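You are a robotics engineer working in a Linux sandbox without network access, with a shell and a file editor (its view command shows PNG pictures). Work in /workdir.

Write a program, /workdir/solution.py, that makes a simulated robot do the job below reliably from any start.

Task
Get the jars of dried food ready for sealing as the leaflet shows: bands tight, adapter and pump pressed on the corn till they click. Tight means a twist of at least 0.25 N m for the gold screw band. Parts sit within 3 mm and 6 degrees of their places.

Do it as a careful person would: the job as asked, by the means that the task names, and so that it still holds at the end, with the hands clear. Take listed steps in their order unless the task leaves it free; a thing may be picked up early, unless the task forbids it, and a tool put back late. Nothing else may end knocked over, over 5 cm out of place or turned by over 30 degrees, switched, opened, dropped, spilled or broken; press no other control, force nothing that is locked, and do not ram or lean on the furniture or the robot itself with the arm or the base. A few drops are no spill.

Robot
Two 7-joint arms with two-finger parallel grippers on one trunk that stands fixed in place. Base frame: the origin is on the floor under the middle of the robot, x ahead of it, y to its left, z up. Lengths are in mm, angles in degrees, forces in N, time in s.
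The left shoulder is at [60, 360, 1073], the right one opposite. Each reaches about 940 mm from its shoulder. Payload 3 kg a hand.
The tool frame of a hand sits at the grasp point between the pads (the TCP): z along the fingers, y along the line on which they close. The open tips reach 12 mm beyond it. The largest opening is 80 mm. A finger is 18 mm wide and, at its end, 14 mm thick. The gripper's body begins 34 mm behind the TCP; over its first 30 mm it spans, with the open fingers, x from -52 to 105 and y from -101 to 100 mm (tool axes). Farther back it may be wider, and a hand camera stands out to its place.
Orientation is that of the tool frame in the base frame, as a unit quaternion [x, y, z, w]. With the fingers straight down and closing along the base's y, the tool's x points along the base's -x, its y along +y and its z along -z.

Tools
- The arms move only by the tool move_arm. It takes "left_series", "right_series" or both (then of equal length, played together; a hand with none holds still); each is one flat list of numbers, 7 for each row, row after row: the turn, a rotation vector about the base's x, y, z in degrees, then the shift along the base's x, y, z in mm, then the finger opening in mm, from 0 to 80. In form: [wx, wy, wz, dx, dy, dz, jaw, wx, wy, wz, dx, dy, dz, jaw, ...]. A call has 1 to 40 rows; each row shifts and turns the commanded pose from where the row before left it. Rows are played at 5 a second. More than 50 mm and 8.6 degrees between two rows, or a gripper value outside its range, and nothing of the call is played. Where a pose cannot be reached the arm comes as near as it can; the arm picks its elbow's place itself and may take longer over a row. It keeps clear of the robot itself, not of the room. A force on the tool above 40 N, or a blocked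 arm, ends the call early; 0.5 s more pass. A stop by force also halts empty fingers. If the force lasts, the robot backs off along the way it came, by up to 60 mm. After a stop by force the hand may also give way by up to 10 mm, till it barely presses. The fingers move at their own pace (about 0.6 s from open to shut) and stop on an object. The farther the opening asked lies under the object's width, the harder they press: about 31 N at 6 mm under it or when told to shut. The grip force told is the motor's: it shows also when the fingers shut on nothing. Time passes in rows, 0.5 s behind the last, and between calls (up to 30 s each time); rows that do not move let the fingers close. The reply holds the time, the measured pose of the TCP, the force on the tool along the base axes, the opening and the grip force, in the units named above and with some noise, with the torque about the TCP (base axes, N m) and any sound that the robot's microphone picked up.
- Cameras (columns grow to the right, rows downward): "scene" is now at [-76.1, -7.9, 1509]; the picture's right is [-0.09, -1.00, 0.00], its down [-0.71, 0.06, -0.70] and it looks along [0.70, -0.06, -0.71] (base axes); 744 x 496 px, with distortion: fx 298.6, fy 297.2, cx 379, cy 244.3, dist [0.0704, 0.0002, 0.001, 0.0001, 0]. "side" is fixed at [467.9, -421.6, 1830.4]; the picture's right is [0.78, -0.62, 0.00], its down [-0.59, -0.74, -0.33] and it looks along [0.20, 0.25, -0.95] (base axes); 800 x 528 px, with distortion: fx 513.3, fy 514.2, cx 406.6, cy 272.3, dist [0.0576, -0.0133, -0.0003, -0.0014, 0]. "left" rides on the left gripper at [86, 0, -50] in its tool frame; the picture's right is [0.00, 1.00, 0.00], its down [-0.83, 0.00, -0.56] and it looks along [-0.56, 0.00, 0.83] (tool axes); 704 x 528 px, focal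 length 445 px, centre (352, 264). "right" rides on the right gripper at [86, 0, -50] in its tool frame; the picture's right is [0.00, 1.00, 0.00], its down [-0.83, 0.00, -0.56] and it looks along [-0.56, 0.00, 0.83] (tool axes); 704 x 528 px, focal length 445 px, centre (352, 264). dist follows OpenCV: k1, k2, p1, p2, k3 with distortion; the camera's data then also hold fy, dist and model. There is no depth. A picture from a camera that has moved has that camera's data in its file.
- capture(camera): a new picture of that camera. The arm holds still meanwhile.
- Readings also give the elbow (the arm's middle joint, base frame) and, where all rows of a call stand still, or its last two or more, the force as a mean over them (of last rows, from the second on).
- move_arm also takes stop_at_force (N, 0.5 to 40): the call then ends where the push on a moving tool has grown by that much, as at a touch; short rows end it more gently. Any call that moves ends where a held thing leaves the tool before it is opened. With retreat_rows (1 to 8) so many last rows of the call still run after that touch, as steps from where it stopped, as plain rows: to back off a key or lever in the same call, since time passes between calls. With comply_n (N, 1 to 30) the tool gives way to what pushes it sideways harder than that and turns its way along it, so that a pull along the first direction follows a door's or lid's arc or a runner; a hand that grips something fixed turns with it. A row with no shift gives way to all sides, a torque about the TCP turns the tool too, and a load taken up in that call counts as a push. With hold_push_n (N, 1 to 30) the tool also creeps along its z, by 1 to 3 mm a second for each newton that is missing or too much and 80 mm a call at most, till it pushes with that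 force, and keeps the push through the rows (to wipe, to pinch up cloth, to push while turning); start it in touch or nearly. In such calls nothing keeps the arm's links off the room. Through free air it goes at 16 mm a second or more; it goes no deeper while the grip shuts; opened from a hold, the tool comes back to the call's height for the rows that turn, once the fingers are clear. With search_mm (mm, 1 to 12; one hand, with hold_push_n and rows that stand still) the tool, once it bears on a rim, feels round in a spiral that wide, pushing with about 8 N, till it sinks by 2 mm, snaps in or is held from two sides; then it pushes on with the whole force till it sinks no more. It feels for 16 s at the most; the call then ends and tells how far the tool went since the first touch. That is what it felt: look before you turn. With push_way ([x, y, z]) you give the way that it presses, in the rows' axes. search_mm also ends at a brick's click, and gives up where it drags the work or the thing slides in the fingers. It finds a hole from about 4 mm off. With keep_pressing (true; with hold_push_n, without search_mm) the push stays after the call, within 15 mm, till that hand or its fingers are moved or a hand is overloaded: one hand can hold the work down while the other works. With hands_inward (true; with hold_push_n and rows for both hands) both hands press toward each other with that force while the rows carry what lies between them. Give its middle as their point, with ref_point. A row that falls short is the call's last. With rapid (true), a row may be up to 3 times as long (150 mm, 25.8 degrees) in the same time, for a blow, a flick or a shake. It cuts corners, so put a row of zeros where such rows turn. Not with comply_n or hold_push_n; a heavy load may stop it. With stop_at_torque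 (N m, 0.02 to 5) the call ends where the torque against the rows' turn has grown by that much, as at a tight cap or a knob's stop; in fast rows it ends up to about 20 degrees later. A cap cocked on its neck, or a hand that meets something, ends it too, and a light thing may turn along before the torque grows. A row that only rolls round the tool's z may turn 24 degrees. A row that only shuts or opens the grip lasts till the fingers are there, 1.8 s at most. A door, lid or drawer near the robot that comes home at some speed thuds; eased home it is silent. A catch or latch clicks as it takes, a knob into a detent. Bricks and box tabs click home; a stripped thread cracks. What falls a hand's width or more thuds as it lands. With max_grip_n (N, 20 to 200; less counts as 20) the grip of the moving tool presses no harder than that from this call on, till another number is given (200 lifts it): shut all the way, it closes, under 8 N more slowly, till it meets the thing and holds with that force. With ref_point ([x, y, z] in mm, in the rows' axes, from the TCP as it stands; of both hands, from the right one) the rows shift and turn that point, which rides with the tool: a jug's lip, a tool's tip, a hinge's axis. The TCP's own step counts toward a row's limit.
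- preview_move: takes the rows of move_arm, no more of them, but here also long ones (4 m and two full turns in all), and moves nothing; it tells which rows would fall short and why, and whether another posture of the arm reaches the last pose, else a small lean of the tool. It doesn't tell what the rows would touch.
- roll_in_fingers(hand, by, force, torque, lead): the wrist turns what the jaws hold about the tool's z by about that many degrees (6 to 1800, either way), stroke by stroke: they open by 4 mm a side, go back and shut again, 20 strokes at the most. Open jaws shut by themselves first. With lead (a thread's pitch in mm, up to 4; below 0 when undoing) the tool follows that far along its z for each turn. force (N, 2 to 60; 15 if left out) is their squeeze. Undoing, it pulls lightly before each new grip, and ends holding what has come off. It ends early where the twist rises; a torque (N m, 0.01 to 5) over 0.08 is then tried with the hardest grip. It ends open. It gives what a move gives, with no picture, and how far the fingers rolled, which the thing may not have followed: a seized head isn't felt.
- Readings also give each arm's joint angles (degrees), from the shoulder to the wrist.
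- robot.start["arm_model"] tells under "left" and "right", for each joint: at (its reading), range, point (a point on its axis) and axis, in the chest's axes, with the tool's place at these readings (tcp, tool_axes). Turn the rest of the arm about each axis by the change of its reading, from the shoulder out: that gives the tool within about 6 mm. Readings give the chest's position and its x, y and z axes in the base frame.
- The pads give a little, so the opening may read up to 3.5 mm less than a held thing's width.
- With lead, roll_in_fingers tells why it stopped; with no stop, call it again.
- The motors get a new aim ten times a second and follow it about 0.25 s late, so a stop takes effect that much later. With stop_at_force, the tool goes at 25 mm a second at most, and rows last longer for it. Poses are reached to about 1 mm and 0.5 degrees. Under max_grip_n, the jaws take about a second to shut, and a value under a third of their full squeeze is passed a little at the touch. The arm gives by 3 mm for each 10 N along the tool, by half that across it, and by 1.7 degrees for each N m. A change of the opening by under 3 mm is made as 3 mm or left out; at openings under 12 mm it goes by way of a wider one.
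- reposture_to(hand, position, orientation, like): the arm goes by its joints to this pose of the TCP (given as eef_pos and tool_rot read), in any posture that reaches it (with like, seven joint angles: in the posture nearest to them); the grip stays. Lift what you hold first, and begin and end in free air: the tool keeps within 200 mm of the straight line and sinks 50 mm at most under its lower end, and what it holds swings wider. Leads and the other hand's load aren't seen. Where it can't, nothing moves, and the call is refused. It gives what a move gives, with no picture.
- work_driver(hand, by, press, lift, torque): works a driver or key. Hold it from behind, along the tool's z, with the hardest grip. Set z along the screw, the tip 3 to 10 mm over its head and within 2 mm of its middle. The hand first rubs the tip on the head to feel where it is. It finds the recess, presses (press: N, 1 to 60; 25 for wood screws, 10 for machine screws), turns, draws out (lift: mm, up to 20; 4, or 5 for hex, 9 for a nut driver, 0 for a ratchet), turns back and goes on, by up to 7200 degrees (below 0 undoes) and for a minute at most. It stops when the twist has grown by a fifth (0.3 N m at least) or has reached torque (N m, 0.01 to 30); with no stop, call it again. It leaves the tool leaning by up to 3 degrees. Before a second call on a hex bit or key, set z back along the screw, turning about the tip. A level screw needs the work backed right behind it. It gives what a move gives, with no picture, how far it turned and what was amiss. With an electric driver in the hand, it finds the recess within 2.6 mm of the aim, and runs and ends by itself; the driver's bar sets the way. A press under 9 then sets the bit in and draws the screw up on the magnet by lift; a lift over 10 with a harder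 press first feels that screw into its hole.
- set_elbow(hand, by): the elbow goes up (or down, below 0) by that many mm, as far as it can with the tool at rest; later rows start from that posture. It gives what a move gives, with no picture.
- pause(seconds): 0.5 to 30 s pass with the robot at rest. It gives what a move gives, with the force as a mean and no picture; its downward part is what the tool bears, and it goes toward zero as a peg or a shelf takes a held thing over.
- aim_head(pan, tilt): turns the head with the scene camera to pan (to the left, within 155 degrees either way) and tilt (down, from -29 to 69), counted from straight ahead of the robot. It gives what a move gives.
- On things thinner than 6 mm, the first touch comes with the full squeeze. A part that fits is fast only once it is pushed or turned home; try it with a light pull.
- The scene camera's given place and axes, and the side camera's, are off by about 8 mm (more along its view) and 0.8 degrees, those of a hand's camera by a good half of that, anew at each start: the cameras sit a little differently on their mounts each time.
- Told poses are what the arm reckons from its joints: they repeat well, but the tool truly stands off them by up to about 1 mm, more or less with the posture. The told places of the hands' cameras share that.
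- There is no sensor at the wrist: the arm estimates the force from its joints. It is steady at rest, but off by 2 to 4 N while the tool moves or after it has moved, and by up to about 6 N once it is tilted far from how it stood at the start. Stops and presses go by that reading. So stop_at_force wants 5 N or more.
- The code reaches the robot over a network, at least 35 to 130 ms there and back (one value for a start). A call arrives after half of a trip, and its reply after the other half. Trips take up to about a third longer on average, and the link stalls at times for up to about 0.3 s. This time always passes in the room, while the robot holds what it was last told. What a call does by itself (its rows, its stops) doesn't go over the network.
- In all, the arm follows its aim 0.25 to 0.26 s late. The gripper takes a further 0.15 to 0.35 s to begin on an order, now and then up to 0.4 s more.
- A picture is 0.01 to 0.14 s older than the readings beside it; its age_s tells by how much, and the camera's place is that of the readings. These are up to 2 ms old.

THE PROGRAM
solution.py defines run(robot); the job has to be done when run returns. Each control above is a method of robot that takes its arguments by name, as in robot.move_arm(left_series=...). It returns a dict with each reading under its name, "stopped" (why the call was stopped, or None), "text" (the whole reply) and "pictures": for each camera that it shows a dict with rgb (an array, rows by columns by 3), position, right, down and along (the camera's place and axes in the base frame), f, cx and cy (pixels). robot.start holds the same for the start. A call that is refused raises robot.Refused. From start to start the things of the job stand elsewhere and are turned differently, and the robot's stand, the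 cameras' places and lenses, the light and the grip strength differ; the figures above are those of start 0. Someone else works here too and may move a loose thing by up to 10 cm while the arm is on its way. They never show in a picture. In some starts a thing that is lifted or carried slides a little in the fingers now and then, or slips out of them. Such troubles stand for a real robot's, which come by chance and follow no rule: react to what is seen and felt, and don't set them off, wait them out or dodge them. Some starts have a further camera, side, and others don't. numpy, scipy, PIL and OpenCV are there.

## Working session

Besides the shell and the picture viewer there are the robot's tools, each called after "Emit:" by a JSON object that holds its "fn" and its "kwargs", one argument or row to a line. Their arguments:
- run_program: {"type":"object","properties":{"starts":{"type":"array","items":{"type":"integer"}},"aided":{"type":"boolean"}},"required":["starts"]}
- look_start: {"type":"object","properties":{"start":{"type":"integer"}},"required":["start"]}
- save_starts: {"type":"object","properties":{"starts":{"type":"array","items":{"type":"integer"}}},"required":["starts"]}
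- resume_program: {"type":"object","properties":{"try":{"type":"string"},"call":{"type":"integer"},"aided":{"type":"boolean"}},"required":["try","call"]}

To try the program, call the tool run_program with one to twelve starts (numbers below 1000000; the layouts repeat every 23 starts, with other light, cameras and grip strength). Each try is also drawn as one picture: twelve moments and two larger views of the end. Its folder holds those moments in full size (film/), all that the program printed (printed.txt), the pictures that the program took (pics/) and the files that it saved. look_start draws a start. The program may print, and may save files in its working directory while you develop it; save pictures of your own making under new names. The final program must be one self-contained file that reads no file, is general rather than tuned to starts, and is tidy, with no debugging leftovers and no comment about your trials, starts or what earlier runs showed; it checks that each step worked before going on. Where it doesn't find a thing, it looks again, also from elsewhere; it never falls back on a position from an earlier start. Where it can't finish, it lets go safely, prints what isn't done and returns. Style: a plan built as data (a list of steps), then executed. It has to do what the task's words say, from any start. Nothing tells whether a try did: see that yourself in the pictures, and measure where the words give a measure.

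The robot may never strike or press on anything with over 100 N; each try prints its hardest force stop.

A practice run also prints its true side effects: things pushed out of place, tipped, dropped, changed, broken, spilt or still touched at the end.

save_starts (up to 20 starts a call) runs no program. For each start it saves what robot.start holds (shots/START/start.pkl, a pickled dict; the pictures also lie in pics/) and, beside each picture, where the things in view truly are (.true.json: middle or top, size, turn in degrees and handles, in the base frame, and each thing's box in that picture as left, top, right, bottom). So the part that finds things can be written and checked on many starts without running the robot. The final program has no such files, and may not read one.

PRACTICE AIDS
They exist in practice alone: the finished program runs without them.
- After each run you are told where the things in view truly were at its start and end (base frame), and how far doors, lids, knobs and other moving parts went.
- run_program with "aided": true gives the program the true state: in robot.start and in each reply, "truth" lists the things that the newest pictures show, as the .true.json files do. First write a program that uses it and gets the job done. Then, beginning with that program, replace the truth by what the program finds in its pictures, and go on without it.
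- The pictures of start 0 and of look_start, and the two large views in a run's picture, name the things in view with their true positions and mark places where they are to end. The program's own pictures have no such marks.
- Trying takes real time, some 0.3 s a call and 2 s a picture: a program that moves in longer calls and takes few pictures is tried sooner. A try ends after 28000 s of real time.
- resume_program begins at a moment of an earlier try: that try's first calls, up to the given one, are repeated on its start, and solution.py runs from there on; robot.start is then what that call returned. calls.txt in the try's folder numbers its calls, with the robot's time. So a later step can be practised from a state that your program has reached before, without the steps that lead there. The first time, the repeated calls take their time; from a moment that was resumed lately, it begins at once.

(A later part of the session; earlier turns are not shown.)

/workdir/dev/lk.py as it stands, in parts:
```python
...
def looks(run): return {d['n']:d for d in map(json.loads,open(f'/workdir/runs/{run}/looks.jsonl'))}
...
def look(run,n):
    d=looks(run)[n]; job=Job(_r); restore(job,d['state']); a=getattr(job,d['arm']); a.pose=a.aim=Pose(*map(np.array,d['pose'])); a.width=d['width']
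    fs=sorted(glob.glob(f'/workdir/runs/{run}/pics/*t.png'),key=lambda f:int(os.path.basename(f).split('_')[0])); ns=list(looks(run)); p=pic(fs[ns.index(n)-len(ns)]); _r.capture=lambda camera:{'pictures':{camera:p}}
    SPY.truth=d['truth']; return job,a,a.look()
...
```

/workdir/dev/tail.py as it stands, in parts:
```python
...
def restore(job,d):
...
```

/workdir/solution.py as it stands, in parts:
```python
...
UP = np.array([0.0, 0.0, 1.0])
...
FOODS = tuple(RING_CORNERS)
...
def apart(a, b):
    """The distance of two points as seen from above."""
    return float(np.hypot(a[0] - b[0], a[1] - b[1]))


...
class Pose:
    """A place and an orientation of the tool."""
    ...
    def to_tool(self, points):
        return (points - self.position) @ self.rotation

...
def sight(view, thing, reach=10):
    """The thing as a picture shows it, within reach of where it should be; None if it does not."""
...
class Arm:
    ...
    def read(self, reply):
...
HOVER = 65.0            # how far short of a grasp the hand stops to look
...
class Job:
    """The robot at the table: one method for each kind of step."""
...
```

```bash
cd /workdir; sed -n '1590,1881p' solution.py; ls runs/097_start161; grep -n "^def sight(" -A22 solution.py; cat dev/lk.py | head -30
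```

```text
    def look_down(self, arm, food):
        top = self.scene.seat(food).top
        if np.linalg.norm(arm.pose.to_tool(top) - HOVER * UP) > 35 or arm.jaw < 30:
            arm.jaw = OPEN
            self.go(arm, arm.pointing(top, HOVER + 10, 40 * self.vantage * (-1) ** self.vantage))
        return arm.look()

    def find_seat(self, view, food):
        """Measures where a stack stands. Returns its top part as the picture shows it."""
        seat = sight(view, self.scene.seat(food))
        if not seat:
            raise Trouble(f"the {self.scene.seat(food).kind} is not where it should be")
        self.scene.set_stack(food, seat.middle)
        return seat

    def find_on(self, kind, food):
        """A part on a stack, as a close look from one side or another shows it; else None."""
        arm, place = self.handier_arm(food), self.scene.place(kind, food)

        def shown_in(view):
            if kind in ("band", "adapter"):
                return sight_collar(view, place)
            return sight(view, place, 13) or sight(view, place, 26)

        part = shown_in(self.look_down(arm, food))
        if part:
            return part
        roll = arm.wrist(arm.aim)[1]
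        roll -= np.copysign(120, roll)
        self.go(arm, arm.pointing(self.scene.seat(food).top, HOVER + 10, roll))
        return shown_in(arm.look())

    def is_on(self, kind, food):
        """Whether an earlier attempt has left this part on the stack. Where there seem to be too
        many or too few of its kind, it may have fallen off or on, and a look decides."""
        stack, surplus = self.scene.stacks[food], self.census()[kind] - PARTS[kind]
        if any(arm.load for arm in self.arms):
            return False
        if stack[-1].kind == kind:
            if surplus > 0 and not self.find_on(kind, food):
                stack.pop()
        elif surplus < 0 and kind not in PRESS_FITS and self.find_on(kind, food):
            stack.append(self.scene.place(kind, food))
        return stack[-1].kind == kind

    # -- the leaflet's steps

    def stand_jar(self, food):
        arm = self.right
        if not self.is_on(food, food):
            arm, pose = self.bring(food, food)
            arm.probe(pose.shifted(-3 * UP), 3 + 0.75 * HOLDS[food].entry, 1.5)
            self.leave(arm, food, OPEN)
        self.find_seat(self.look_down(arm, food), food)

    def lay_absorber(self, food):
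        """The fingers do not fit into a jar beside an absorber. So they let go of it at the rim,
        and then draw it to the middle under their tips."""
        if not self.is_on("absorber", food):
            arm, pose = self.bring("absorber", food)
            tips = pose.to_base(corners(finger_boxes(arm.width)))[..., 2].min()
            arm.feel(7, pose.shifted((self.scene.seat(food).at(99)[2] - tips) * UP))
            self.leave(arm, food, arm.width + 4.5)
        arm = self.handier_arm(food)
        for tolerance in (0.9, 0.9, 1.1, 1.4, 1.8, 2.2):
            view = self.look_down(arm, food)
            jar = self.find_seat(view, food)
            absorber = sight(view, self.scene.place("absorber", food), 13)
            if not absorber:
                raise Trouble("the absorber is not to be seen in the jar")
            way = at_height(jar.foot - absorber.foot, 0)
            if np.linalg.norm(way) < tolerance:
                return
            touch = arm.upright(absorber.at(28) + 0.3 * way)
            arm.set_jaws(0)
            arm.move(touch.backed(20))
            arm.feel(5, touch.backed(-3))
            if arm.pose.position[2] < touch.position[2] + 5:
                goal = arm.aim.shifted(way + 0.5 * unit(way))
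                arm.push(4, [arm.aim] * 2 + arm.path(arm.aim, goal, 1.5))
            arm.move(arm.aim.backed(40))
        raise Trouble("the absorber does not stay in the middle")

    def lay_lid(self, food):
        """A lid is let go just over the jar, so as not to jolt it. One that clings to a pad is
        stripped off on the jar's rim, and one that lies off the middle is laid on anew."""
        for _ in range(4):
            if self.is_on("lid", food):
                self.lift_lid(food)
            arm, pose = self.bring("lid", food)
            arm.feel(6, pose.shifted(2 * UP))
            self.leave(arm, food, OPEN)
            place = self.scene.seat(food)
            lid = sight(arm.look(), place)
            if not lid:
                arm.set_jaws(HOLDS["lid"].width + 7)
                arm.feel(20, pose.shifted(-12 * UP))
                arm.release(OPEN)
                lid = self.find_on("lid", food)
            if lid and apart(lid.foot, place.foot) < 1.8:
                return
        raise Trouble("the lid does not stay in the middle")

    def lift_lid(self, food):
        """Takes a lid off its jar with the very ends of the fingers, clear of the neck."""
        lid, arm = self.find_on("lid", food), self.handier_arm(food)
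        if not lid:
            raise Trouble("the lid is not to be seen on the jar")
        line = np.cross(UP, lid.foot - self.scene.seat(food).foot)
        self.take(Grasp(0, arm, lid, arm.across(lid.middle + 9.5 * UP, line)))
        self.scene.stacks[food].pop()

    def set_band(self, food):
        """A band is let go as soon as it is over the lid, so that it drops on the thread without
        jolting the jar. One that tips in the fingers has caught on the lid with its high side:
        it is eased that way and levelled."""
        arm, pose = self.bring("band", food)
        arm.probe(pose.shifted(10 * UP - BAND_BEYOND * pose.rotation[:, 0]), 2, 0.8)
        for _ in range(4):
            arm.find_load(arm.look())
            band = arm.pose.carrying(arm.load)
            if band.tilt < 3.5:
                self.leave(arm, food, OPEN)
                return
            eased = arm.aim.shifted(UP - 1.2 * unit(at_height(band.axis, 0)))
            level = eased.turned(swing(band.axis, UP), band.middle).shifted(-UP)
            if np.linalg.norm(turn_between(pose.rotation, level.rotation)) > 18:
                break
            arm.feel(8, eased, level.raised_to(pose.position[2] + 9))
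        raise Trouble("the band catches on the lid")

    def run_band_down(self, food):
        """Gets a band on its thread, and turns it lightly till it is home. One that is cocked or
        rests on the lid is taken off again."""
        scene, turned = self.scene, False
        for _ in range(7):
            if not self.is_on("band", food):
                self.set_band(food)
            band, place = self.find_on("band", food), scene.place("band", food)
            if not band:
                raise Trouble("the band is not to be seen on the jar")
            arm, rise = self.handier_arm(food), band.middle[2] - place.middle[2]
            if band.tilt > min(COCKED) / 3 or rise > 2.5 * THREAD:
                self.take(plan_grasp(scene, [arm], [band], place))
                scene.stacks[food].pop()
            elif rise > THREAD / 2 or not turned:
                self.twist(arm, place.over(band.middle, rise), 270, 8)
                turned = True
            else:
                scene.set_stack(food, band.middle)
                return
        raise Trouble("the band does not take the thread")

    def screw_band(self, food):
        """For the last of the way the jar is pressed down, or it would turn along too soon. Only
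        if that is not enough is it also braced against its ring, which may tip it. An absorber
        that shows through the band in the end means that the lid is missing."""
        if self.scene.seat(food).kind == food:
            self.lay_absorber(food)
            self.lay_lid(food)
        self.run_band_down(food)
        arm, band = self.handier_arm(food), self.scene.seat(food)
        if not any(self.twist(arm, band, 30, 25, brace) > TWIST for brace in (0, 0, 0, 0, 3, 5, 7)):
            raise Trouble("the band does not get tight")
        if sight(self.look_down(arm, food), self.scene.place("absorber", food), 13):
            self.unscrew_band(arm, food)
            self.scene.stacks[food].pop()
            raise Trouble("the lid is missing under the band")

    def unscrew_band(self, arm, food):
        band = self.scene.seat(food)
        self.twist(arm, band, -60, 24, 8)
        for rise in (0, THREAD):
            self.twist(arm, band.over(band.foot, rise), -270, 8)
        self.take(plan_grasp(self.scene, [arm], [band.over(band.foot, THREAD)], band))
        self.scene.stacks[food].pop()
        self.stand_back()

    def twist(self, arm, band, angle, force, brace=0):
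        """Presses a band down and turns it clockwise. Returns the twist that it took in the end.
        The jaws shut along the way of a brace, for across it the band would slide out of them."""
        point = band.at(13)
        inward = unit(at_height(self.scene.holder.middle - band.foot, 0))
        halfway = arm.across(point, inward) if brace else arm.upright(point)
        start = halfway.turned(angle / 2 * UP, point)
        arm.jaw = OPEN
        arm.move(start.backed(HOVER))
        arm.grip(start, HOLDS["band"].width)
        strokes = [start] * 7 + [start.turned(-share * angle * UP, start.position)
                                 for share in np.linspace(0, 1, 6 + abs(angle) // 10)]
        twist = arm.push(force, strokes, brace * inward, let_go=True, stop_at_torque=MOST_TWIST)
        arm.release(OPEN)
        return twist

    def set_adapter(self, food):
        """The adapter is let go just over the lid, so that it finds its seat by itself: held, it
        would jolt the jar and shift the absorber. Then it is gripped anew."""
        hold = HOLDS["adapter"]
        arm, pose = self.bring("adapter", food)
        arm.feel(6, pose.shifted(hold.entry * UP))
        self.scene.stacks[food].append(self.scene.place("adapter", food))
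        arm.let_go(hold.opening)
        arm.grip(pose.shifted(8 * UP), hold.width)
        return arm

    def set_pump(self, food):
        arm, pose = self.bring("pump", food)
        arm.probe(pose.shifted(3 * UP), 3, 1.8)
        self.scene.stacks[food].append(self.scene.place("pump", food))
        return arm

    def press_on(self, kind, food):
        """A part that has not clicked is let go all the same, for it would lift the jar. The next
        attempt grips it afresh where it sits."""
        if not self.is_on(kind, food):
            self.push_home(self.set_pump(food) if kind == "pump" else self.set_adapter(food), food)
        elif not self.clicked():
            place = self.scene.seat(food)
            part = self.find_on(kind, food) or place
            self.push_home(self.take(plan_grasp(self.scene, self.arms, [part], place)), food)
        else:
            self.find_seat(self.look_down(self.right, food), food)
        if not self.clicked():
            raise Trouble(f"the {kind} did not click")

    def push_home(self, arm, food):
        """Presses the top part of a stack harder and harder till it clicks, and lets go of it."""
        for force in (20, 25, 30, 30):
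            if not self.clicked():
                arm.push(force)
        arm.release(HOLDS[self.scene.seat(food).kind].opening)
        self.find_seat(arm.look(), food)

    def stand_back(self):
        """Sets down what a hand still holds, and takes both hands clear."""
        for arm in self.arms:
            if arm.load:
                self.set_aside(arm, free_spots(self.scene, arm.pose.carrying(arm.load)))
            self.park(arm)


@dataclass(frozen=True)
class Step:
    title: str
    action: object
    arguments: tuple = ()


ATTEMPTS = 8
PLAN = [
    Step("find the holder", Job.find_holder),
    Step("calibrate the right camera", Job.calibrate, ("right",)),
    Step("calibrate the left camera", Job.calibrate, ("left",)),
    Step("look over the trays", Job.take_stock),
    Step("bring the holder within reach", Job.draw_holder_near),
    *[Step(f"stand the {food} in the holder", Job.stand_jar, (food,)) for food in FOODS],
    *[Step(f"lay an absorber on the {food}", Job.lay_absorber, (food,)) for food in FOODS],
    *[Step(f"lay a lid on the {food}", Job.lay_lid, (food,)) for food in FOODS],
    *[Step(f"screw a band on the {food}", Job.screw_band, (food,))
      for food in FOODS if food != "corn"],
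    Step("press the adapter on the corn", Job.press_on, ("adapter", "corn")),
    Step("press the pump into the adapter", Job.press_on, ("pump", "corn")),
]
TIDY_UP = [
    Step("push the trays back", Job.return_trays),
    Step("take the hands clear", Job.stand_back),
]


def attempt(job, step, refused):
    """Carries out a step, several times if need be. Tells whether it worked."""
    for number in range(ATTEMPTS):
        job.vantage = number // 2
        try:
            if number:
                job.recover()
            step.action(job, *step.arguments)
            return True
        except (Trouble, refused) as trouble:
            print(f"{step.title}: {trouble}")
    return False


def run(robot):
    """Follows the plan up to the first step that cannot be done, and tidies up in any case."""
    job = Job(robot)
    undone = list(dropwhile(lambda step: attempt(job, step, robot.Refused), PLAN))
    undone += [step for step in TIDY_UP if not attempt(job, step, robot.Refused)]
    if undone:
        print("Not done: " + "; ".join(step.title for step in undone))
    else:
        print("The jars are ready for sealing.")
calls.txt
film
film.png
pics
printed.txt
solution.py
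492:def sight(view, thing, reach=10):
493-    """The thing as a picture shows it, within reach of where it should be; None if it does not."""
494-    guesses = [slide_to_edges(view, thing, reach)]
495-    best = sharpest(fit(view, guess) for guess in [thing] + guesses)
496-    if thing.kind == "pump":
497-        guesses.append(slide_to_edges(view, thing, reach, view.axes[:2]))
498-    if best.edges < SEEN or thing.foot[2] < TABLE + BOARD or thing.kind == "pump":
499-        askew = sharpest(fit(view, guess, (30, 30, 5, 5, 5, 10)) for guess in guesses)
500-        best = askew if askew.edges > best.edges + 0.15 else best
501-    if thing.kind in ("lid", "absorber") and best.edges + best.colour < 1.05:
502-        return None
503-    return best if best.edges >= SEEN else None
504-
505-
506-def sight_collar(view, place):
507-    """A band or the adapter on a jar, whether it is home, rests higher or is cocked; else None."""
508-    level = [fit(view, slide_to_edges(view, place.over(place.foot, THREAD * step), 5))
509-             for step in range(4)]
510-    tilted = [Thing(place.kind, place.at(2 * THREAD), turn(tilt * way) @ UP)
511-              for tilt, way in product(COCKED, spokes(UP, 16))]
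512-    cocked = [fit(view, slide_to_edges(view, part, 5), (30, 30, 0, 3, 3, 10)) for part in tilted]
513-    best = sharpest(level + cocked)
514-    return best if best.edges >= SEEN else None
"""replays the looks of a run offline"""
import json,glob,sys,time,os
exec(''.join(open(f'/workdir/dev/p{i}.py').read() for i in (1,2,3,4)))
np.set_printoptions(precision=1,suppress=True,linewidth=170)
_t=open('/workdir/dev/tail.py').read(); exec(_t[_t.index('KIND='):_t.index('class Spy')]); exec(_t[_t.index('def T2'):_t.index('def hook')])
class O: pass
SPY=O()
def pic(f):
    d=json.load(open(f[:-4]+'.json')); d={k:(np.array(v) if isinstance(v,list) else v) for k,v in d.items()}; d['rgb']=cv2.imread(f)[:,:,::-1].copy(); return d
def looks(run): return {d['n']:d for d in map(json.loads,open(f'/workdir/runs/{run}/looks.jsonl'))}
import pickle; _r=O(); _r.start=pickle.load(open('/workdir/shots/0/start.pkl','rb')); _r.start['pictures']={k:{'rgb':np.full((9,9,3),99,np.uint8)} for k in ('left','right')}
def look(run,n):
    d=looks(run)[n]; job=Job(_r); restore(job,d['state']); a=getattr(job,d['arm']); a.pose=a.aim=Pose(*map(np.array,d['pose'])); a.width=d['width']
    fs=sorted(glob.glob(f'/workdir/runs/{run}/pics/*t.png'),key=lambda f:int(os.path.basename(f).split('_')[0])); ns=list(looks(run)); p=pic(fs[ns.index(n)-len(ns)]); _r.capture=lambda camera:{'pictures':{camera:p}}
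    SPY.truth=d['truth']; return job,a,a.look()
def true(kind,near):
    c=min((np.array(q['centre']) for q in SPY.truth if KIND.get(q['name'],'pump' if 'pump' in q['name'] else '')==kind),key=lambda c:np.linalg.norm(c-near))
    return Thing(kind,c-SHAPES[kind].height/2*UP)
def draw(v,things=(),im=None,col=(255,0,255)):
    im=v.rgb[:,:,::-1].copy() if im is None else im
    for t in things:
        for p in v.project(outline(v,t)[0] if isinstance(t,Thing) else t.skin()): cv2.circle(im,(int(round(p[0])),int(round(p[1]))),1,col,-1)
    return im
def tile(ims,cols,sc=1,out='/workdir/dev/a.png'):
    ims=[cv2.resize(i,None,fx=sc,fy=sc,interpolation=cv2.INTER_AREA if sc<1 else cv2.INTER_CUBIC) for i in ims]
    while len(ims)%cols: ims.append(ims[0]*0)
    cv2.imwrite(out,np.vstack([np.hstack(ims[i:i+cols]) for i in range(0,len(ims),cols)]))
```

```bash
cd /workdir; cmp solution.py runs/097_start170/solution.py && cmp solution.py runs/097_start159/solution.py && echo "identical to the program of batch 097"
mkdir -p dev/exp098 && cp dev/p[1-4].py dev/exp098/ && cp dev/bak097/p[1-4].py dev/
ls -d runs/087* runs/092* runs/096*
cat > dev/t60.py <<'E'
exec(open('/workdir/dev/lk.py').read())
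t0=time.time()
for run in sys.argv[1:]:
    L=looks(run)
    for n,d in L.items():
        job=Job(_r); restore(job,d['state']); a=getattr(job,d['arm'])
        if a.load or not job.scene.holder or d['width']<30 and False: continue
        pose=Pose(*map(np.array,d['pose']))
        for food in FOODS:
            seat=job.scene.seat(food)
            if seat.kind in ('absorber','lid') and np.linalg.norm(pose.to_tool(seat.top)-HOVER*UP)<35:
                try: job2,a2,v=look(run,n)
                except Exception as e: print('skip',n,e); continue
                place=job2.scene.place('lid',food)
                s=sight(v,place,13) or sight(v,place,26)
                print(run,n,food,seat.kind,None if not s else (round(s.edges,2),round(s.colour,2),round(apart(s.foot,place.foot),1)),flush=True)
print(time.time()-t0)
E
R=$(ls -d runs/087* runs/092* | xargs -n1 basename)
A=$(echo "$R" | sed -n '1~2p'); B=$(echo "$R" | sed -n '2~2p')
(timeout 240 python dev/t60.py $A > dev/t60a.txt 2>&1 &) ; timeout 240 python dev/t60.py $B > dev/t60b.txt 2>&1; sleep 5
cat dev/t60a.txt dev/t60b.txt | awk '{print $4, ($5=="None"?"None":"seen")}' | sort | uniq -c; grep -h " absorber (" dev/t60?.txt | head -30; grep -h " lid (" dev/t60?.txt | awk '{print $5}' | sort | head -5; tail -n2 dev/t60?.txt
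```

```text
identical to the program of batch 097
runs/087_start136
runs/087_start142
runs/087_start31
runs/087_start40
runs/087_start41
runs/087_start43
runs/092_start136
runs/092_start27
runs/092_start31
runs/092_start41
runs/096_start1
runs/096_start127
runs/096_start151
runs/096_start156
runs/096_start20
runs/096_start32
runs/096_start5
runs/096_start54
      2  seen
     36 lid seen
(np.float64(0.69),
(np.float64(0.75),
(np.float64(0.76),
(np.float64(0.76),
(np.float64(0.82),
==> dev/t60a.txt <==
092_start136 247 beets lid (np.float64(0.85), 1.0, 0.5)
2.3744709491729736

==> dev/t60b.txt <==
092_start41 277 beets lid (np.float64(0.85), 1.0, 0.4)
2.622201442718506
```

```bash
cd /workdir; sed -i "s/if seat.kind in ('absorber','lid') and/top=job.scene.stacks[food][-1].kind if job.scene.stacks.get(food) else None\n            if top in ('absorber',) and/; s/print(run,n,food,seat.kind,/print(run,n,food,top,/" dev/t60.py
R=$(ls -d runs/087* runs/092* | xargs -n1 basename)
A=$(echo "$R" | sed -n '1~2p'); B=$(echo "$R" | sed -n '2~2p')
timeout 240 python dev/t60.py $A > dev/t60a.txt 2>&1 & timeout 240 python dev/t60.py $B > dev/t60b.txt 2>&1; wait
cat dev/t60a.txt dev/t60b.txt | awk '{print $4, ($5=="None"?"None":"seen")}' | sort | uniq -c; grep -h " absorber (" dev/t60?.txt | head -40; tail -n2 dev/t60?.txt
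```

```text
      2  seen
     84 absorber None
==> dev/t60a.txt <==
092_start31 159 carrots absorber None
6.9962170124053955

==> dev/t60b.txt <==
092_start41 229 beets absorber None
7.50049614906311
```

```bash
cd /workdir; cmp solution.py dev/final_097.py && python -c "import solution; print('imports', len(solution.PLAN), 'steps')"; grep -nE "open\(|imread|imwrite|pickle|json|truth|np\.(load|save)|^import|^from" solution.py; grep -niE "trial|start [0-9]|earlier run|debug|todo" solution.py; for s in $(seq 159 170); do echo "== $s: $(sort runs/097_start$s/printed.txt | uniq -c | cut -c1-130 | tr '\n' '|' | tr -s ' ')"; done; rm -rf __pycache__
```

```text
imports 22 steps
5:from collections import Counter
6:from contextlib import suppress
7:from dataclasses import dataclass, field, replace
8:from itertools import dropwhile, product
10:import cv2
11:import numpy as np
12:from scipy.optimize import least_squares
13:from scipy.spatial.transform import Rotation
== 159:  1 The jars are ready for sealing.| 1 stand the peas in the holder: the peas is not to be seen where it was|
== 160:  1 Not done: lay a lid on the beets; screw a band on the peas; screw a band on the carrots; screw a band on the beets; press | 2 lay a lid on the beets: the adapter slipped out of the fingers| 6 lay a lid on the beets: the lid is out of reach| 1 lay a lid on the carrots: the lid slipped out of the fingers| 1 stand the corn in the holder: the fingers met something on their way in|
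== 161:  1 The jars are ready for sealing.|
== 162:  1 The jars are ready for sealing.|
== 163:  1 Not done: stand the peas in the holder; stand the corn in the holder; stand the carrots in the holder; stand the beets in | 7 Not to be seen: peas| 7 stand the peas in the holder: no peas is to be seen| 1 stand the peas in the holder: the peas slipped out of the fingers|
== 164:  1 The jars are ready for sealing.| 1 screw a band on the carrots: the band does not go down to its seat|
== 165:  1 The jars are ready for sealing.|
== 166:  1 The jars are ready for sealing.| 1 press the pump into the adapter: the pump is not to be seen where it was|
== 167:  1 The jars are ready for sealing.| 1 lay an absorber on the carrots: the absorber slipped out of the fingers| 1 stand the carrots in the holder: the carrots slipped out of the fingers| 1 stand the peas in the holder: the peas is not to be seen where it was|
== 168:  1 The jars are ready for sealing.|
== 169:  1 The jars are ready for sealing.|
== 170:  1 The jars are ready for sealing.| 1 lay an absorber on the carrots: the absorber is not to be seen where it was|
```

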